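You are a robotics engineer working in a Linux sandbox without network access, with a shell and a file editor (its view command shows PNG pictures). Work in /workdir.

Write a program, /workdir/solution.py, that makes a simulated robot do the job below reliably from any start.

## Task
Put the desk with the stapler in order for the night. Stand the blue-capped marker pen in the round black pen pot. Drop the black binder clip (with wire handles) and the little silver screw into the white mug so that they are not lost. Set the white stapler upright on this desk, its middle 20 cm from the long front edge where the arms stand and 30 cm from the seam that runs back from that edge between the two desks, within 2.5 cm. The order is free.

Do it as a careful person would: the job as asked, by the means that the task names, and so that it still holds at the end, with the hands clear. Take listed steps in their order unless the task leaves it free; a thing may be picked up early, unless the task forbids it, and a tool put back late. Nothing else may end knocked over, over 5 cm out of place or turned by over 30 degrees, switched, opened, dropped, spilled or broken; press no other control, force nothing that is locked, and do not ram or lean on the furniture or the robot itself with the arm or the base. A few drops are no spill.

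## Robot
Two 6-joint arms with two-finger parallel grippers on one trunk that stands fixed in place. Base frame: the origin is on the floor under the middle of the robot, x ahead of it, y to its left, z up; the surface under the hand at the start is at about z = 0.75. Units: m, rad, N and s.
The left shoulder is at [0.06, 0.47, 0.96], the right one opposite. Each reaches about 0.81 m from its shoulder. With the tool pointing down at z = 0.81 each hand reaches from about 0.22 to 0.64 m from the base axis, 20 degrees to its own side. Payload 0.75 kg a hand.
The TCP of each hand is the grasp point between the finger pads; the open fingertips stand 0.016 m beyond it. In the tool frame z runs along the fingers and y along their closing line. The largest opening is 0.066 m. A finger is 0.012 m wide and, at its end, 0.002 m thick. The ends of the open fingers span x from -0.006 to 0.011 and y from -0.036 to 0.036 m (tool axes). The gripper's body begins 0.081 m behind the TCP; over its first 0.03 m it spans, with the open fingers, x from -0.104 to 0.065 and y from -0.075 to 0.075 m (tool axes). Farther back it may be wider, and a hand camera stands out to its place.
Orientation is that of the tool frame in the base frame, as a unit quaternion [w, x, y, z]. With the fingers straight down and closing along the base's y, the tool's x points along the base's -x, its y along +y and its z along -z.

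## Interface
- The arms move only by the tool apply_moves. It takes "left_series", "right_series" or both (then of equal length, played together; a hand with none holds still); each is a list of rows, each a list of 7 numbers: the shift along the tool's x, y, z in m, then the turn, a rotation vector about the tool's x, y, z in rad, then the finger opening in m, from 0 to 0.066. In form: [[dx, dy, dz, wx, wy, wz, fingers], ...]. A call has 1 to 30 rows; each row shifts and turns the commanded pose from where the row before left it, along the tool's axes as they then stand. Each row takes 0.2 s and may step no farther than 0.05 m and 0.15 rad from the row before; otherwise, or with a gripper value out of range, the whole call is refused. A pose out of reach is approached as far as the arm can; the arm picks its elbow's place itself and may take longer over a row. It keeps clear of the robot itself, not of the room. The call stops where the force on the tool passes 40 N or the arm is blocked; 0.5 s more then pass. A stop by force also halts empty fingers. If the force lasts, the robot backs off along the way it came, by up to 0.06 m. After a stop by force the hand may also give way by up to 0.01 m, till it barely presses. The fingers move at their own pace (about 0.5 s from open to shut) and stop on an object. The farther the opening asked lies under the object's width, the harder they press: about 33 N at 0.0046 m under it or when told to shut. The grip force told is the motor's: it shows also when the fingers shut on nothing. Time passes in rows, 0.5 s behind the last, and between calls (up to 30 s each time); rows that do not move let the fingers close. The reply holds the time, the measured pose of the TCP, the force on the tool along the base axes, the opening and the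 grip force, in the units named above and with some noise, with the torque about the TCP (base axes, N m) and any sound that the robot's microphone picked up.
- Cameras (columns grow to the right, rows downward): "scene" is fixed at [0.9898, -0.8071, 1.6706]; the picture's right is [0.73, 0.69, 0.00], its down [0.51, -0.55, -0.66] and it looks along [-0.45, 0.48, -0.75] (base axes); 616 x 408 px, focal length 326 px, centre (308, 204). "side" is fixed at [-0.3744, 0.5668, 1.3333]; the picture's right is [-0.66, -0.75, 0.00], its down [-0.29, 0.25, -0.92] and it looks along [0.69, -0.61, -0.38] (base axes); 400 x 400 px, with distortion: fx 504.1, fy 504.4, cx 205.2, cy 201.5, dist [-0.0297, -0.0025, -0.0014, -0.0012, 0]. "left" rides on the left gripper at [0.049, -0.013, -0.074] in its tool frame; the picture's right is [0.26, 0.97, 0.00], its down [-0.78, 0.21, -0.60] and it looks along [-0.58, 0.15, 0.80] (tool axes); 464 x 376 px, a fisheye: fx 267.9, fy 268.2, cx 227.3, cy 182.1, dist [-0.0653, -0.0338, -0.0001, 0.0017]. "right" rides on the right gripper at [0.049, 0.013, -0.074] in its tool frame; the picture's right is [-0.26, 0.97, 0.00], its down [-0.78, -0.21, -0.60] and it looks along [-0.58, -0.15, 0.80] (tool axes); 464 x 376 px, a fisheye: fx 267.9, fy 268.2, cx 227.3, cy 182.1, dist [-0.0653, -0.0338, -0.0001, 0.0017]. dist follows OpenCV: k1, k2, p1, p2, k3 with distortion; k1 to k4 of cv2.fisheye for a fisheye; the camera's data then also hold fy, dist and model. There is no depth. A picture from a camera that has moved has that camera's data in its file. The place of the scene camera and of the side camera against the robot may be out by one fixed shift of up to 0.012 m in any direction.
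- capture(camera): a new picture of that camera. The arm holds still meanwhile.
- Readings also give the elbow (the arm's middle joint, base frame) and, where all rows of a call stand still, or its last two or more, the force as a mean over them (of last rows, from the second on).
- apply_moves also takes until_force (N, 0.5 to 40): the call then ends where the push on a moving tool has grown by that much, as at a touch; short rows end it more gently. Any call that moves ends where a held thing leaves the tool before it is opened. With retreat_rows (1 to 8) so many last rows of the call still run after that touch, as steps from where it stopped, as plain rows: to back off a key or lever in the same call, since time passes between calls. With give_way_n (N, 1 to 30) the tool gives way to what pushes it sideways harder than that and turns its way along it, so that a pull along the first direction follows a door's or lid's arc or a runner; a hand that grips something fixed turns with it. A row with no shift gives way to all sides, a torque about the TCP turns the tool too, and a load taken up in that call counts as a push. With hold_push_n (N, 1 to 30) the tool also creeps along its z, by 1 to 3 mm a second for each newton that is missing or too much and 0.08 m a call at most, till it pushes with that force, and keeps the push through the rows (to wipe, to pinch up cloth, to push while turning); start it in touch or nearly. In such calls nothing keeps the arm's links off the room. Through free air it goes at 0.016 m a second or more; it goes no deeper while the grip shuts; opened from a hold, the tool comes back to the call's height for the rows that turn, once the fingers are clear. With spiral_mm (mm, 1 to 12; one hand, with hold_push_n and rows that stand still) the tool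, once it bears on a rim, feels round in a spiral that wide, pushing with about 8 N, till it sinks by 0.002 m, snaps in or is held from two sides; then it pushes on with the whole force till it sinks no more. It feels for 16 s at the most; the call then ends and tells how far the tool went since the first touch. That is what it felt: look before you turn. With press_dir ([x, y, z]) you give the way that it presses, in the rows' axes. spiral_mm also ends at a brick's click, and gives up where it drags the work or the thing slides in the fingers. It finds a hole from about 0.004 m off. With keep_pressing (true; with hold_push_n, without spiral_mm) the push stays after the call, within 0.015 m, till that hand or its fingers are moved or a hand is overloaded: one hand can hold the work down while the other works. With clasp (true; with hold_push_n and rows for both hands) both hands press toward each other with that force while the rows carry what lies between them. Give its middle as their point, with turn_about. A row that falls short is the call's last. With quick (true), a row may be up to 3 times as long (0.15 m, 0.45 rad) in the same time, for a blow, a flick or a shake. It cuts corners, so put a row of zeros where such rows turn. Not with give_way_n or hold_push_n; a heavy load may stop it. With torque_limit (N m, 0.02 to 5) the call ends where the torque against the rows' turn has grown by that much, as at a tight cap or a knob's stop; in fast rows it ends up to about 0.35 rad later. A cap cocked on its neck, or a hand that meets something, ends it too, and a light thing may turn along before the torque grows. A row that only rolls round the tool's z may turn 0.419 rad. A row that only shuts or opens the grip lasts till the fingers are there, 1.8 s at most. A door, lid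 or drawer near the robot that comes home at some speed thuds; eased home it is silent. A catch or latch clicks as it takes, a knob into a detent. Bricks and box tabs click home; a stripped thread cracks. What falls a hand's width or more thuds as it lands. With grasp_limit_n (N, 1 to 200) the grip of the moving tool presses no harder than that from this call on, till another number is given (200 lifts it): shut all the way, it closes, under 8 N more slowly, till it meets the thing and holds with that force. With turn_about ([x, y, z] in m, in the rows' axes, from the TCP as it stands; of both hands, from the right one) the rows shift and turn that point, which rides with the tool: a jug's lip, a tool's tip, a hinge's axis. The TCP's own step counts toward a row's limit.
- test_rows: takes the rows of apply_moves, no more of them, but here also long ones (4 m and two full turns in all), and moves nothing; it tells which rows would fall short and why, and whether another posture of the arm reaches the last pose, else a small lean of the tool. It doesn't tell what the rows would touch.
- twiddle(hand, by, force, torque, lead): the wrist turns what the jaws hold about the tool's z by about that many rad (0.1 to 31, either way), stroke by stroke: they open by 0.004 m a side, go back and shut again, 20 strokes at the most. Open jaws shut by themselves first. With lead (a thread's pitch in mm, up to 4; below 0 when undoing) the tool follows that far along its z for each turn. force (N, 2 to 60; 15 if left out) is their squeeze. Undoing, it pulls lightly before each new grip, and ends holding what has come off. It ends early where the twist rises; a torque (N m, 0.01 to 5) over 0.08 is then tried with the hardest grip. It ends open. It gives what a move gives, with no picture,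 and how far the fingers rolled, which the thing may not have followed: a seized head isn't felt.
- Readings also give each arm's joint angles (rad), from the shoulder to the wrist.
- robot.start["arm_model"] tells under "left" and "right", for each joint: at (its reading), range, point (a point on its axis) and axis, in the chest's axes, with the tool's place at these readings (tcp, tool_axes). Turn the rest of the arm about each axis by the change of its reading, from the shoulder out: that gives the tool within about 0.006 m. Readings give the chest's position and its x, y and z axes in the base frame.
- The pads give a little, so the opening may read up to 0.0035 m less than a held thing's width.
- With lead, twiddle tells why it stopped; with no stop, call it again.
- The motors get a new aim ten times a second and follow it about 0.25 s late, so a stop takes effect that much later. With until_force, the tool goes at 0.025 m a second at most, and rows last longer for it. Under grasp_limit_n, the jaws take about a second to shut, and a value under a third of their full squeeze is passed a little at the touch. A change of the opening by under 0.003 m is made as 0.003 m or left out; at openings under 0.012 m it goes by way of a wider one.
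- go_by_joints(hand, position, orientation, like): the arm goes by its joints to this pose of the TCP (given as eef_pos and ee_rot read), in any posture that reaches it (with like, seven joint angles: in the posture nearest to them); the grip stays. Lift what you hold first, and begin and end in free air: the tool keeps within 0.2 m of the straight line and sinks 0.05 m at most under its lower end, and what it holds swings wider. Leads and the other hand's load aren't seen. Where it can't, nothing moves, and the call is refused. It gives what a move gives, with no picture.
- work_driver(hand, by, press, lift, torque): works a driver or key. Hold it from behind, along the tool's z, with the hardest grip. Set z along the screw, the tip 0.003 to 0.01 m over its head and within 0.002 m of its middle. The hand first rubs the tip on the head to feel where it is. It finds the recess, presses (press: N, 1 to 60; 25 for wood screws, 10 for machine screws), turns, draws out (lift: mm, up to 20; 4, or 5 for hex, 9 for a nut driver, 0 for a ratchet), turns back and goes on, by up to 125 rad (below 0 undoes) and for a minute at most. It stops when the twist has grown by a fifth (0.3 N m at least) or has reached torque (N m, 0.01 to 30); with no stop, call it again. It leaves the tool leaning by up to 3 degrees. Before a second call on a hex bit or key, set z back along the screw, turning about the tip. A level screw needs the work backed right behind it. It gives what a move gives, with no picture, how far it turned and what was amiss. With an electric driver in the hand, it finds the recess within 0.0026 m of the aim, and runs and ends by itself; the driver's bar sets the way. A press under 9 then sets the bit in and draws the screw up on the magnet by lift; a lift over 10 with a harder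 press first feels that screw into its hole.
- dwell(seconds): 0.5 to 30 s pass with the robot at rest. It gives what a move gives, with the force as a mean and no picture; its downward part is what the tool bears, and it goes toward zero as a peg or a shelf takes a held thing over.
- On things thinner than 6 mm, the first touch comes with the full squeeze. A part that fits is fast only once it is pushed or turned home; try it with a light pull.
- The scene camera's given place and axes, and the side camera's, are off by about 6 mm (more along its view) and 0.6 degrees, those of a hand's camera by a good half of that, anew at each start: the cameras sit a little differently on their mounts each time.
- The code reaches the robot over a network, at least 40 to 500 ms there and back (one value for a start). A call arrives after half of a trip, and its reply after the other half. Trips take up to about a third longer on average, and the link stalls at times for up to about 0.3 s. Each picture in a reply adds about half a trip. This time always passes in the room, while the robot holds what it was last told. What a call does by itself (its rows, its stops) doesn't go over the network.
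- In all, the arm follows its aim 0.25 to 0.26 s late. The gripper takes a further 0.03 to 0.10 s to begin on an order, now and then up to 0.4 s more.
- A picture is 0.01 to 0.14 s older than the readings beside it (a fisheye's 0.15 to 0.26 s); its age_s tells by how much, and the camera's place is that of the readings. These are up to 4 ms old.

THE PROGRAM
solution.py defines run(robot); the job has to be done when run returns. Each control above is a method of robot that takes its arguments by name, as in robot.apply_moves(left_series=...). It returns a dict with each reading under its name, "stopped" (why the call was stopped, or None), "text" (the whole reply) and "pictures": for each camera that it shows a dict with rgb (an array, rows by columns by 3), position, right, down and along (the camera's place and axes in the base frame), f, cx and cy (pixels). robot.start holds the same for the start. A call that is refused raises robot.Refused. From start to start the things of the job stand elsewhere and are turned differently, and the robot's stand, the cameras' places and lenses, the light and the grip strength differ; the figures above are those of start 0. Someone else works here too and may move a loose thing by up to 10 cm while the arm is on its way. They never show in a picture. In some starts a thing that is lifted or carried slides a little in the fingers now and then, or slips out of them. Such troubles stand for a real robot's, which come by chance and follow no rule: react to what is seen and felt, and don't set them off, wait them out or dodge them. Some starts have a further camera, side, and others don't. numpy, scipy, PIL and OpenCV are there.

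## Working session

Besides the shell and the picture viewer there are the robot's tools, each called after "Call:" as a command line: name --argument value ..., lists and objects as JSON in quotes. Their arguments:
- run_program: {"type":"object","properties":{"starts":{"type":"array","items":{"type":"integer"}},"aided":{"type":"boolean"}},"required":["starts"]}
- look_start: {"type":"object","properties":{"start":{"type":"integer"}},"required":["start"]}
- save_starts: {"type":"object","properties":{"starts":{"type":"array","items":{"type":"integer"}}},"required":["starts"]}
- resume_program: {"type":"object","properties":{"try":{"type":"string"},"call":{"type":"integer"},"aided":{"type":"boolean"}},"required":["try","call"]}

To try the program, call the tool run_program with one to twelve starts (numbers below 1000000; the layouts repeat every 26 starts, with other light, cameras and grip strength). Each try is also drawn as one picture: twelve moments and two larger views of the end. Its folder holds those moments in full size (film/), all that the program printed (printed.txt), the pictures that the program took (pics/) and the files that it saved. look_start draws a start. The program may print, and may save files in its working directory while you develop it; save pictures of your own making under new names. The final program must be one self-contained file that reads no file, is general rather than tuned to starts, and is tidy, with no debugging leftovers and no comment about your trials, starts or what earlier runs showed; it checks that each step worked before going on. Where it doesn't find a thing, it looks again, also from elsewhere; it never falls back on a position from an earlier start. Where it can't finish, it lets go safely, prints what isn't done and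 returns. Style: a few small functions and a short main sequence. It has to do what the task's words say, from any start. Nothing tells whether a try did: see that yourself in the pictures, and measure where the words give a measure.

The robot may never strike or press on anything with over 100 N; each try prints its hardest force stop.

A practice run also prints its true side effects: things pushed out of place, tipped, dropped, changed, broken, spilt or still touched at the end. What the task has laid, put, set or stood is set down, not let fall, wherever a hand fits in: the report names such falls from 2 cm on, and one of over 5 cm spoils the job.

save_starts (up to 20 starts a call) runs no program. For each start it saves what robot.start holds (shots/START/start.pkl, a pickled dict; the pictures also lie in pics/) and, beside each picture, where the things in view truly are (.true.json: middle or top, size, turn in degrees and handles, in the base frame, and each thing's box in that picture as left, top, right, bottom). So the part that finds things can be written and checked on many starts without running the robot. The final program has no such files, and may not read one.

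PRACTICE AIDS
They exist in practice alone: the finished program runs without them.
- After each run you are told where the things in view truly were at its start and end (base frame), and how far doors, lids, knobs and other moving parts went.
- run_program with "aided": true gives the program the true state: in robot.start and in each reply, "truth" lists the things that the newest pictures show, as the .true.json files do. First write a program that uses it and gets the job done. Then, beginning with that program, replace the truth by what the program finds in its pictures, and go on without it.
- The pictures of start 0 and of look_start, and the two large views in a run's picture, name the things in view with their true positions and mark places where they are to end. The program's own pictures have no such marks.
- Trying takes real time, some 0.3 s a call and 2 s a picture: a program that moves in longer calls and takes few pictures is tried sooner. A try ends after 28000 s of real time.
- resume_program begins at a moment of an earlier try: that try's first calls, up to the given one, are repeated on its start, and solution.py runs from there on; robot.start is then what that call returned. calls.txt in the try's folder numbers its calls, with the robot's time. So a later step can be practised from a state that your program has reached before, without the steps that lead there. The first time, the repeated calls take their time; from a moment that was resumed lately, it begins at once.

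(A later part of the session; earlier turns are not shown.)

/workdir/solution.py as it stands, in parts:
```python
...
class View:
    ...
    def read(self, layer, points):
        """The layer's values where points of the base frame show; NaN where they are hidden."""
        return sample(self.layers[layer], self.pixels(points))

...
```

View /workdir/v/a.png

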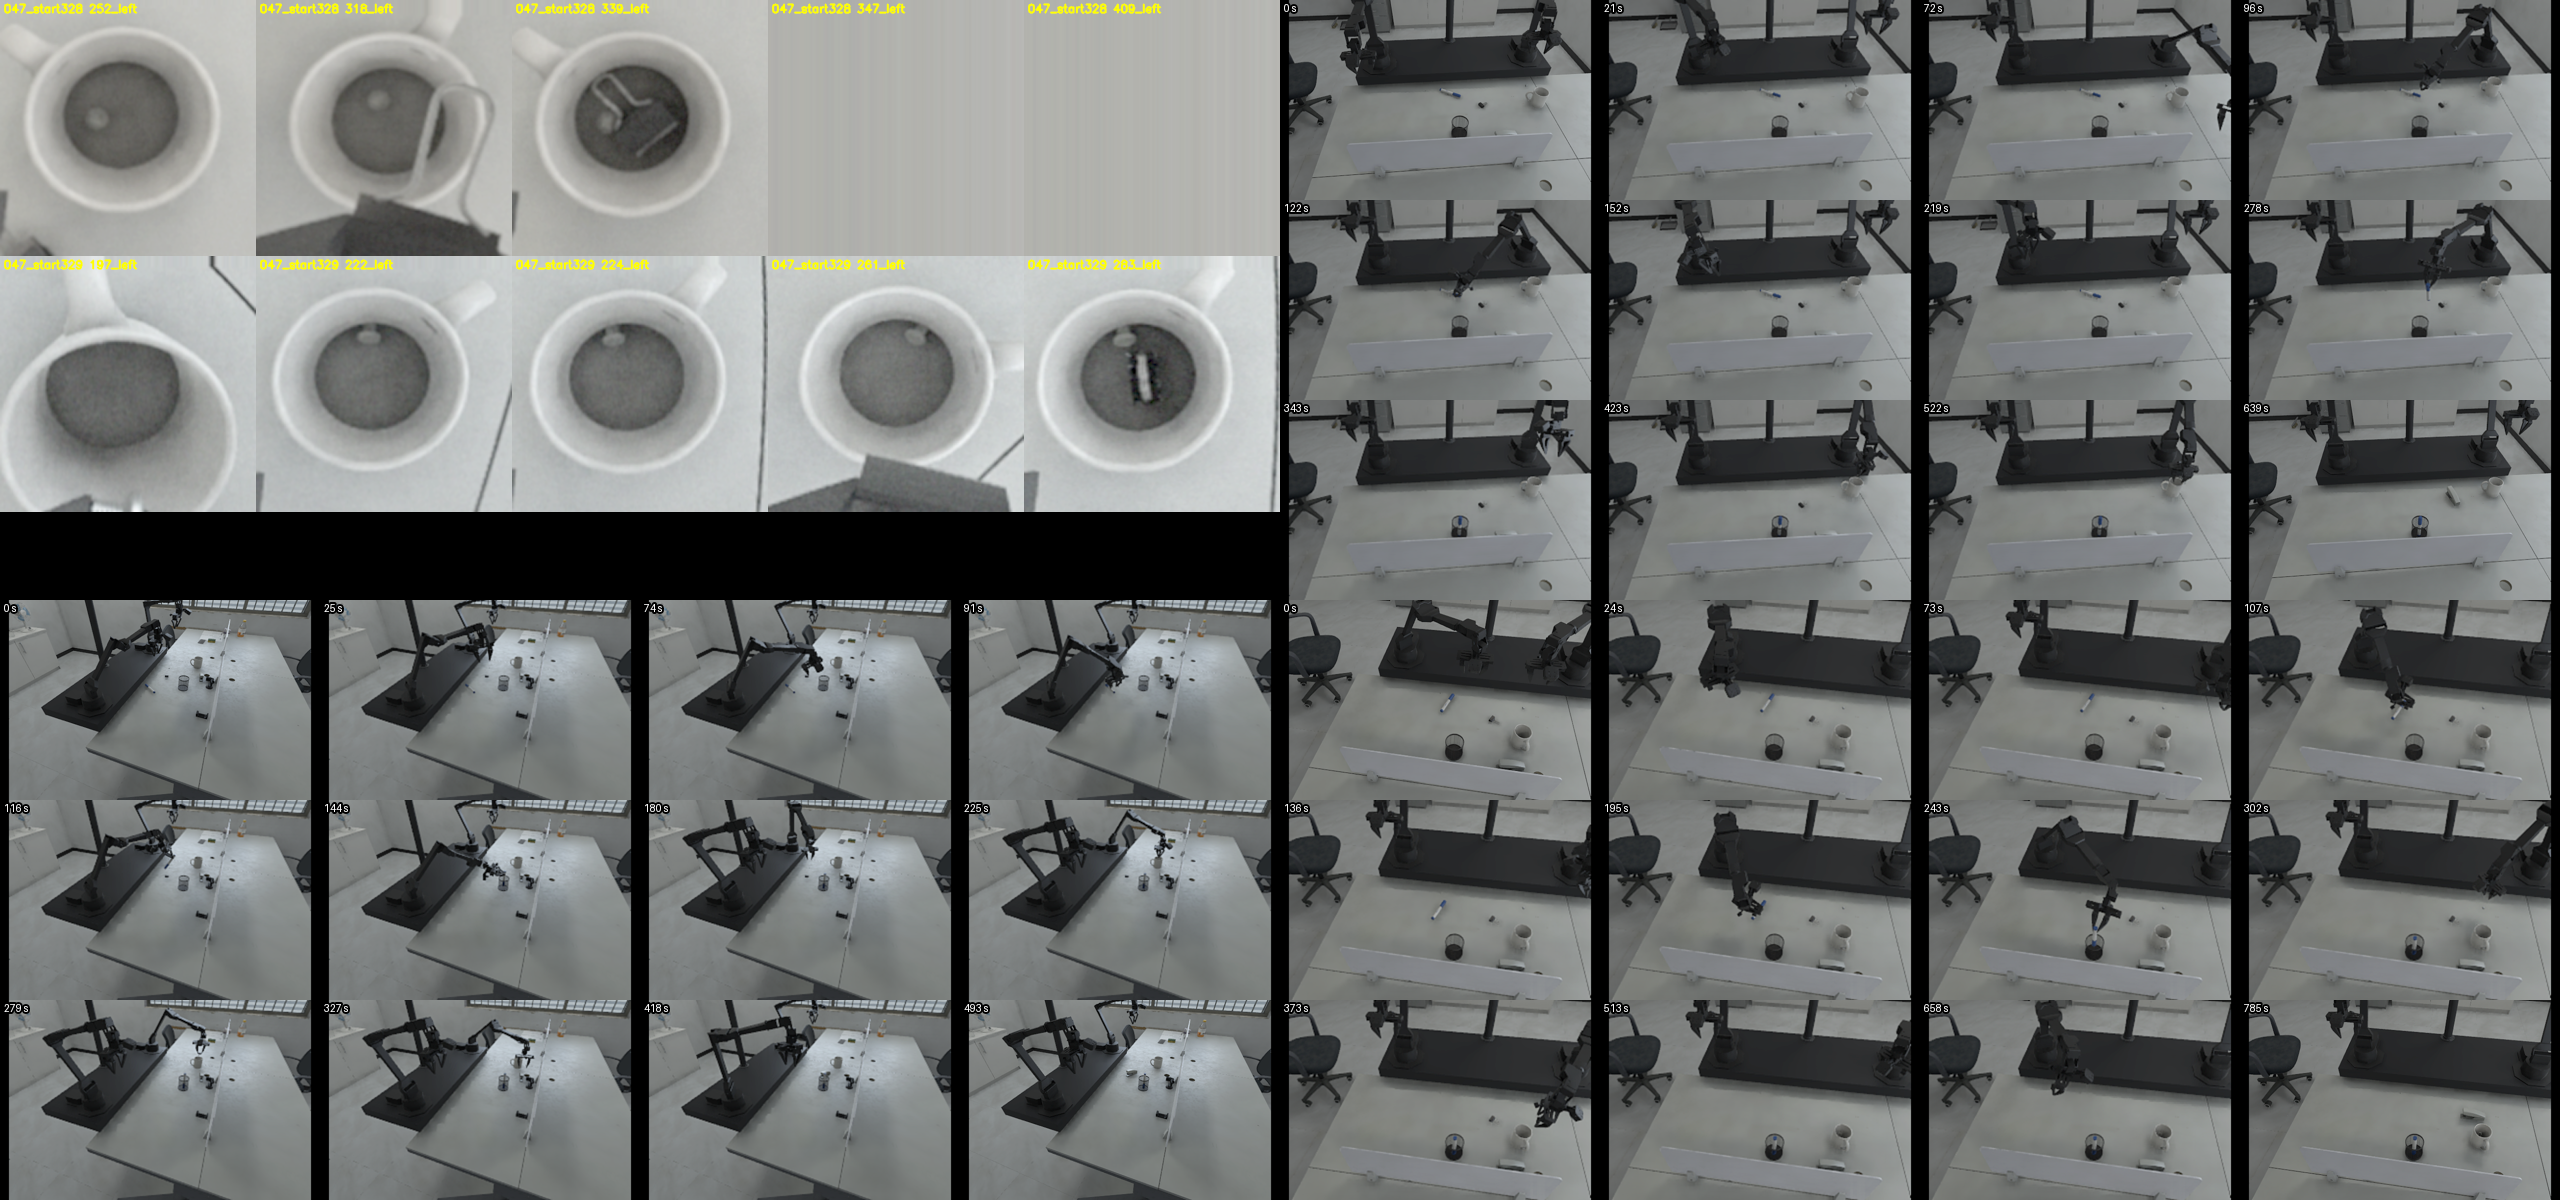

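```bash
cd /workdir && cmp solution.py sol_v14.py && echo same && wc -l solution.py && python -c "import ast,sys;ast.parse(open('solution.py').read());print('parses')" && grep -n "open(\|import \|truth\|pickle" solution.py
```

```text
same
1128 solution.py
parses
7:import itertools
8:from collections import namedtuple
9:from contextlib import suppress
11:import cv2
12:import numpy as np
13:from scipy.ndimage import gaussian_filter1d, maximum_filter, minimum_filter
14:from scipy.spatial.transform import Rotation
```

Call:
run_program --starts '[338,339,340,341,342,343,344,345]'

```text
start 338: the program ran to its end; ended at 589 s after 466 calls; force stops 0; side effects: none; picture: runs/048_start338/film.png
truly, at the start (base frame, m): marker pen middle [0.349, -0.049, 0.759], turned -34.0 degrees; pen pot middle [0.38, -0.264, 0.799], turned -50.0 degrees; furniture screw middle [0.312, 0.106, 0.756], turned -69.0 degrees; mug middle [0.344, 0.243, 0.797], turned 99.0 degrees; binder clip middle [0.451, -0.094, 0.758], turned 171.0 degrees; stapler middle [0.586, 0.076, 0.763], turned -81.0 degrees; front right desk top [0.39, -0.2, 0.75], turned -90.0 degrees; stapler arm middle [0.586, 0.074, 0.792], turned to 0.0 degrees (shut 0.0, open 7.0); staple magazine middle [0.586, 0.077, 0.771], turned to -0.0 degrees (shut 0.0, open 6.0); phone stand cradle middle [0.658, 0.012, 0.787], turned to 0.0 degrees (shut 0.0, open 50.0); phone stand middle [0.654, 0.009, 0.76], turned -81.0 degrees; camera ball head middle [0.644, 0.111, 0.767], turned -90.0 degrees; ball head thumb screw middle [0.646, 0.139, 0.768], turned to 0.0 degrees (shut 0.0, open 180.0)
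truly, at the end (base frame, m): marker pen middle [0.379, -0.263, 0.822], turned -94.0 degrees; pen pot middle [0.38, -0.264, 0.799], turned -50.0 degrees; furniture screw middle [0.326, 0.23, 0.761], turned -144.0 degrees; mug middle [0.344, 0.243, 0.797], turned 99.0 degrees; binder clip middle [0.346, 0.222, 0.765], turned 154.0 degrees; stapler middle [0.295, 0.098, 0.763], turned 166.0 degrees; front right desk top [0.39, -0.2, 0.75], turned -90.0 degrees
truly, parts that move: stapler arm turns from 0 (shut) to 7 (open) degrees: 0 at the start, 0 to 0 on the way, 0 at the end; staple magazine turns from 0 (shut) to 6 (open) degrees: -0 at the start, -0 to -0 on the way, -0 at the end; phone stand cradle turns from 0 (shut) to 50 (open) degrees: 0 at the start, 0 to 0 on the way, 0 at the end; ball head thumb screw turns from 0 (shut) to 180 (open) degrees: 0 at the start, 0 to 0 on the way, 0 at the end; ball head camera plate turns from 0 (shut) to 120 (open) degrees: -0 at the start, -0 to 0.1 on the way, 0 at the end; clamp jaw slides from 0 (shut) to 32 (open) mm: -0 at the start, -0 to -0 on the way, -0 at the end
the fingers came down on something
the stapler is not where it was

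start 339: the program ran to its end; ended at 378 s after 326 calls; force stops 0; side effects: none; picture: runs/048_start339/film.png
truly, at the start (base frame, m): marker pen middle [0.261, -0.16, 0.759], turned -126.0 degrees; pen pot middle [0.479, -0.148, 0.799], turned 90.0 degrees; furniture screw middle [0.404, 0.201, 0.756], turned -28.0 degrees; mug middle [0.576, 0.278, 0.797], turned -12.0 degrees; binder clip middle [0.462, 0.131, 0.758], turned -125.0 degrees; stapler middle [0.617, 0.092, 0.763], turned -81.0 degrees; front right desk top [0.44, -0.15, 0.75], turned -90.0 degrees; stapler arm middle [0.617, 0.091, 0.792], turned to 0.0 degrees (shut 0.0, open 7.0); staple magazine middle [0.616, 0.094, 0.771], turned to -0.0 degrees (shut 0.0, open 6.0)
truly, at the end (base frame, m): marker pen middle [0.483, -0.145, 0.822], turned -27.0 degrees; pen pot middle [0.479, -0.148, 0.799], turned 90.0 degrees; furniture screw middle [0.574, 0.303, 0.761], turned 88.0 degrees; mug middle [0.576, 0.278, 0.797], turned -12.0 degrees; binder clip middle [0.565, 0.283, 0.765], turned -124.0 degrees; stapler middle [0.349, 0.149, 0.763], turned -150.0 degrees; front right desk top [0.44, -0.15, 0.75], turned -90.0 degrees
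truly, parts that move: stapler arm turns from 0 (shut) to 7 (open) degrees: 0 at the start, 0 to 0 on the way, 0 at the end; staple magazine turns from 0 (shut) to 6 (open) degrees: -0 at the start, -0 to -0 on the way, -0 at the end; ball head thumb screw turns from 0 (shut) to 180 (open) degrees: 0 at the start, 0 to 0 on the way, 0 at the end; phone stand cradle turns from 0 (shut) to 50 (open) degrees: 0 at the start, 0 to 0 on the way, 0 at the end; ball head camera plate turns from 0 (shut) to 120 (open) degrees: -0 at the start, -0 to -0 on the way, -0 at the end; clamp jaw slides from 0 (shut) to 32 (open) mm: -0 at the start, -0 to -0 on the way, -0 at the end

start 340: the program ran to its end; ended at 542 s after 337 calls; force stops 0; side effects: none; picture: runs/048_start340/film.png
truly, at the start (base frame, m): marker pen middle [0.288, -0.008, 0.759], turned 173.0 degrees; pen pot middle [0.471, -0.045, 0.799], turned -115.0 degrees; furniture screw middle [0.34, 0.217, 0.756], turned 18.0 degrees; mug middle [0.475, 0.374, 0.797], turned 43.0 degrees; binder clip middle [0.604, 0.079, 0.758], turned -160.0 degrees; stapler middle [0.667, 0.193, 0.763], turned -81.0 degrees; front right desk top [0.49, -0.15, 0.75], turned -90.0 degrees; stapler arm middle [0.667, 0.192, 0.792], turned to 0.0 degrees (shut 0.0, open 7.0); staple magazine middle [0.666, 0.195, 0.771], turned to -0.0 degrees (shut 0.0, open 6.0)
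truly, at the end (base frame, m): marker pen middle [0.471, -0.038, 0.822], turned -2.0 degrees; pen pot middle [0.471, -0.045, 0.799], turned -115.0 degrees; furniture screw middle [0.437, 0.354, 0.761], turned 179.0 degrees; mug middle [0.475, 0.374, 0.797], turned 43.0 degrees; binder clip middle [0.461, 0.362, 0.759], turned 25.0 degrees; stapler middle [0.401, 0.151, 0.763], turned -135.0 degrees; front right desk top [0.49, -0.15, 0.75], turned -90.0 degrees
truly, parts that move: stapler arm turns from 0 (shut) to 7 (open) degrees: 0 at the start, 0 to 0 on the way, 0 at the end; staple magazine turns from 0 (shut) to 6 (open) degrees: -0 at the start, -0 to -0 on the way, -0 at the end; ball head thumb screw turns from 0 (shut) to 180 (open) degrees: 0 at the start, 0 to 0 on the way, 0 at the end; ball head camera plate turns from 0 (shut) to 120 (open) degrees: -0 at the start, -0 to -0 on the way, -0 at the end; phone stand cradle turns from 0 (shut) to 50 (open) degrees: 0 at the start, 0 to 0 on the way, 0 at the end; clamp jaw slides from 0 (shut) to 32 (open) mm: -0 at the start, -0 to -0 on the way, -0 at the end

start 341: the program ran to its end; ended at 374 s after 327 calls; force stops 0; side effects: none; picture: runs/048_start341/film.png
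truly, at the start (base frame, m): marker pen middle [0.362, 0.058, 0.759], turned 169.0 degrees; pen pot middle [0.447, -0.107, 0.799], turned 172.0 degrees; furniture screw middle [0.32, 0.268, 0.756], turned 13.0 degrees; mug middle [0.403, 0.406, 0.797], turned -76.0 degrees; binder clip middle [0.489, 0.039, 0.758], turned -130.0 degrees; stapler middle [0.621, 0.207, 0.763], turned -81.0 degrees; front right desk top [0.44, -0.1, 0.75], turned -90.0 degrees
truly, at the end (base frame, m): marker pen middle [0.445, -0.1, 0.822], turned -20.0 degrees; pen pot middle [0.447, -0.107, 0.799], turned 172.0 degrees; furniture screw middle [0.423, 0.413, 0.761], turned 153.0 degrees; mug middle [0.403, 0.406, 0.797], turned -76.0 degrees; binder clip middle [0.405, 0.424, 0.767], turned -90.0 degrees; stapler middle [0.343, 0.2, 0.763], turned -150.0 degrees; front right desk top [0.44, -0.1, 0.75], turned -90.0 degrees; stapler arm middle [0.342, 0.199, 0.792], turned to 0.0 degrees (shut 0.0, open 7.0)
truly, parts that move: stapler arm turns from 0 (shut) to 7 (open) degrees: 0 at the start, 0 to 0 on the way, 0 at the end; staple magazine turns from 0 (shut) to 6 (open) degrees: -0 at the start, -0 to -0 on the way, -0 at the end; ball head thumb screw turns from 0 (shut) to 180 (open) degrees: 0 at the start, 0 to 0 on the way, 0 at the end; phone stand cradle turns from 0 (shut) to 50 (open) degrees: 0 at the start, 0 to 0 on the way, 0 at the end; ball head camera plate turns from 0 (shut) to 120 (open) degrees: -0 at the start, -0 to -0 on the way, -0 at the end; clamp jaw slides from 0 (shut) to 32 (open) mm: -0 at the start, -0 to -0 on the way, -0 at the end

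start 342: the program ran to its end; ended at 515 s after 424 calls; force stops 0; side effects: none; picture: runs/048_start342/film.png
truly, at the start (base frame, m): marker pen middle [0.271, 0.101, 0.759], turned -8.0 degrees; pen pot middle [0.595, -0.024, 0.799], turned -159.0 degrees; furniture screw middle [0.251, 0.397, 0.756], turned -142.0 degrees; mug middle [0.498, 0.441, 0.797], turned -31.0 degrees; binder clip middle [0.458, 0.016, 0.758], turned 149.0 degrees; stapler middle [0.623, 0.17, 0.763], turned -81.0 degrees; front right desk top [0.44, -0.1, 0.75], turned -90.0 degrees; stapler arm middle [0.623, 0.169, 0.792], turned to 0.0 degrees (shut 0.0, open 7.0)
truly, at the end (base frame, m): marker pen middle [0.599, -0.026, 0.822], turned -59.0 degrees; pen pot middle [0.595, -0.024, 0.799], turned -159.0 degrees; furniture screw middle [0.503, 0.436, 0.761], turned 122.0 degrees; mug middle [0.498, 0.441, 0.797], turned -31.0 degrees; binder clip middle [0.484, 0.444, 0.767], turned -148.0 degrees; stapler middle [0.351, 0.2, 0.763], turned -105.0 degrees; front right desk top [0.44, -0.1, 0.75], turned -90.0 degrees; stapler arm middle [0.351, 0.199, 0.792], turned to 0.0 degrees (shut 0.0, open 7.0)
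truly, parts that move: stapler arm turns from 0 (shut) to 7 (open) degrees: 0 at the start, 0 to 0.1 on the way, 0 at the end; staple magazine turns from 0 (shut) to 6 (open) degrees: -0 at the start, -0 to -0 on the way, -0 at the end; ball head thumb screw turns from 0 (shut) to 180 (open) degrees: 0 at the start, 0 to 0 on the way, 0 at the end; phone stand cradle turns from 0 (shut) to 50 (open) degrees: 0 at the start, 0 to 0 on the way, 0 at the end; ball head camera plate turns from 0 (shut) to 120 (open) degrees: -0 at the start, -0 to -0 on the way, 0 at the end; clamp jaw slides from 0 (shut) to 32 (open) mm: -0 at the start, -0 to -0 on the way, -0 at the end
the stapler is not in the fingers (opening 0.000 m)

start 343: the program ran to its end; ended at 686 s after 445 calls; force stops 0; side effects: none; picture: runs/048_start343/film.png
truly, at the start (base frame, m): marker pen middle [0.243, -0.104, 0.759], turned -44.0 degrees; pen pot middle [0.563, -0.176, 0.799], turned 20.0 degrees; furniture screw middle [0.377, 0.168, 0.756], turned -53.0 degrees; mug middle [0.567, 0.409, 0.797], turned 80.0 degrees; binder clip middle [0.405, 0.043, 0.758], turned -37.0 degrees; stapler middle [0.62, 0.098, 0.763], turned -81.0 degrees; front right desk top [0.44, -0.15, 0.75], turned -90.0 degrees; stapler arm middle [0.62, 0.097, 0.792], turned to 0.0 degrees (shut 0.0, open 7.0); camera ball head middle [0.694, 0.161, 0.767], turned -90.0 degrees; ball head thumb screw middle [0.696, 0.189, 0.768], turned to 0.0 degrees (shut 0.0, open 180.0); ball head camera plate middle [0.717, 0.142, 0.767], turned to -0.0 degrees (shut 0.0, open 120.0)
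truly, at the end (base frame, m): marker pen middle [0.569, -0.177, 0.822], turned -81.0 degrees; pen pot middle [0.563, -0.176, 0.799], turned 20.0 degrees; furniture screw middle [0.578, 0.416, 0.762], turned -27.0 degrees; mug middle [0.567, 0.409, 0.797], turned 80.0 degrees; binder clip middle [0.57, 0.383, 0.782], turned 25.0 degrees; stapler middle [0.343, 0.148, 0.763], turned -151.0 degrees; front right desk top [0.44, -0.15, 0.75], turned -90.0 degrees
truly, parts that move: stapler arm turns from 0 (shut) to 7 (open) degrees: 0 at the start, 0 to 0 on the way, 0 at the end; ball head thumb screw turns from 0 (shut) to 180 (open) degrees: 0 at the start, 0 to 0 on the way, 0 at the end; ball head camera plate turns from 0 (shut) to 120 (open) degrees: -0 at the start, -0 to -0 on the way, -0 at the end; staple magazine turns from 0 (shut) to 6 (open) degrees: -0 at the start, -0 to -0 on the way, -0 at the end; phone stand cradle turns from 0 (shut) to 50 (open) degrees: 0 at the start, 0 to 0 on the way, 0 at the end; clamp jaw slides from 0 (shut) to 32 (open) mm: -0 at the start, -0 to -0 on the way, -0 at the end
the pen is not where it was
the stapler is not where it was

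start 344: the program ran to its end; ended at 1249 s after 817 calls; force stops 0; side effects: none; picture: runs/048_start344/film.png
truly, at the start (base frame, m): marker pen middle [0.276, -0.1, 0.759], turned -10.0 degrees; pen pot middle [0.446, -0.231, 0.799], turned -78.0 degrees; furniture screw middle [0.196, 0.377, 0.756], turned -132.0 degrees; mug middle [0.442, 0.328, 0.797], turned 119.0 degrees; binder clip middle [0.395, 0.094, 0.758], turned 155.0 degrees; stapler middle [0.572, 0.135, 0.763], turned -81.0 degrees; front right desk top [0.39, -0.15, 0.75], turned -90.0 degrees; stapler arm middle [0.572, 0.134, 0.792], turned to 0.0 degrees (shut 0.0, open 7.0); ball head thumb screw middle [0.646, 0.189, 0.768], turned to 0.0 degrees (shut 0.0, open 180.0); camera ball head middle [0.644, 0.161, 0.767], turned -90.0 degrees; ball head camera plate middle [0.667, 0.142, 0.767], turned to -0.0 degrees (shut 0.0, open 120.0)
truly, at the end (base frame, m): marker pen middle [0.445, -0.229, 0.822], turned -36.0 degrees; pen pot middle [0.446, -0.231, 0.799], turned -78.0 degrees; furniture screw middle [0.183, 0.368, 0.755], turned -117.0 degrees; mug middle [0.442, 0.328, 0.797], turned 119.0 degrees; binder clip middle [0.451, 0.307, 0.765], turned -179.0 degrees; stapler middle [0.297, 0.15, 0.763], turned -91.0 degrees; front right desk top [0.39, -0.15, 0.75], turned -90.0 degrees
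truly, parts that move: stapler arm turns from 0 (shut) to 7 (open) degrees: 0 at the start, -0.2 to 0.3 on the way, -0 at the end; ball head thumb screw turns from 0 (shut) to 180 (open) degrees: 0 at the start, 0 to 0 on the way, 0 at the end; ball head camera plate turns from 0 (shut) to 120 (open) degrees: -0 at the start, -0 to 0.4 on the way, 0.4 at the end; phone stand cradle turns from 0 (shut) to 50 (open) degrees: 0 at the start, 0 to 0 on the way, 0 at the end; clamp jaw slides from 0 (shut) to 32 (open) mm: -0 at the start, -0 to -0 on the way, -0 at the end; staple magazine turns from 0 (shut) to 6 (open) degrees: -0 at the start, -0 to -0 on the way, -0 at the end
the screw is not in the fingers (opening 0.003 m)
the fingers came down on something
the screw is not where it was
the screw is not in the fingers (opening 0.003 m)
the screw is not where it was
the screw was not found
the fingers came down on something
the screw was not found
Not done: the screw was not seen in its place.

start 345: the program ran to its end; ended at 608 s after 493 calls; force stops 0; side effects: none; picture: runs/048_start345/film.png
truly, at the start (base frame, m): marker pen middle [0.34, -0.039, 0.759], turned -101.0 degrees; pen pot middle [0.607, -0.022, 0.799], turned 107.0 degrees; furniture screw middle [0.237, 0.395, 0.756], turned 32.0 degrees; mug middle [0.378, 0.379, 0.797], turned 11.0 degrees; binder clip middle [0.463, 0.176, 0.758], turned -157.0 degrees; stapler middle [0.617, 0.193, 0.763], turned -81.0 degrees; front right desk top [0.44, -0.1, 0.75], turned -90.0 degrees; stapler arm middle [0.617, 0.192, 0.792], turned to 0.0 degrees (shut 0.0, open 7.0)
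truly, at the end (base frame, m): marker pen middle [0.61, -0.024, 0.821], turned 60.0 degrees; pen pot middle [0.607, -0.022, 0.799], turned 107.0 degrees; furniture screw middle [0.35, 0.352, 0.761], turned -53.0 degrees; mug middle [0.378, 0.379, 0.797], turned 11.0 degrees; binder clip middle [0.35, 0.377, 0.782], turned -158.0 degrees; stapler middle [0.354, 0.202, 0.763], turned -149.0 degrees; front right desk top [0.44, -0.1, 0.75], turned -90.0 degrees; stapler arm middle [0.353, 0.201, 0.792], turned to 0.0 degrees (shut 0.0, open 7.0)
truly, parts that move: stapler arm turns from 0 (shut) to 7 (open) degrees: 0 at the start, 0 to 0.3 on the way, 0 at the end; staple magazine turns from 0 (shut) to 6 (open) degrees: -0 at the start, -0 to 0.3 on the way, -0 at the end; ball head thumb screw turns from 0 (shut) to 180 (open) degrees: 0 at the start, 0 to 0 on the way, 0 at the end; phone stand cradle turns from 0 (shut) to 50 (open) degrees: 0 at the start, 0 to 0 on the way, 0 at the end; ball head camera plate turns from 0 (shut) to 120 (open) degrees: -0 at the start, -0 to -0 on the way, -0 at the end; clamp jaw slides from 0 (shut) to 32 (open) mm: -0 at the start, -0 to -0 on the way, -0 at the end
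the screw is not in the fingers (opening 0.003 m)
the screw is not in the fingers (opening 0.003 m)
```

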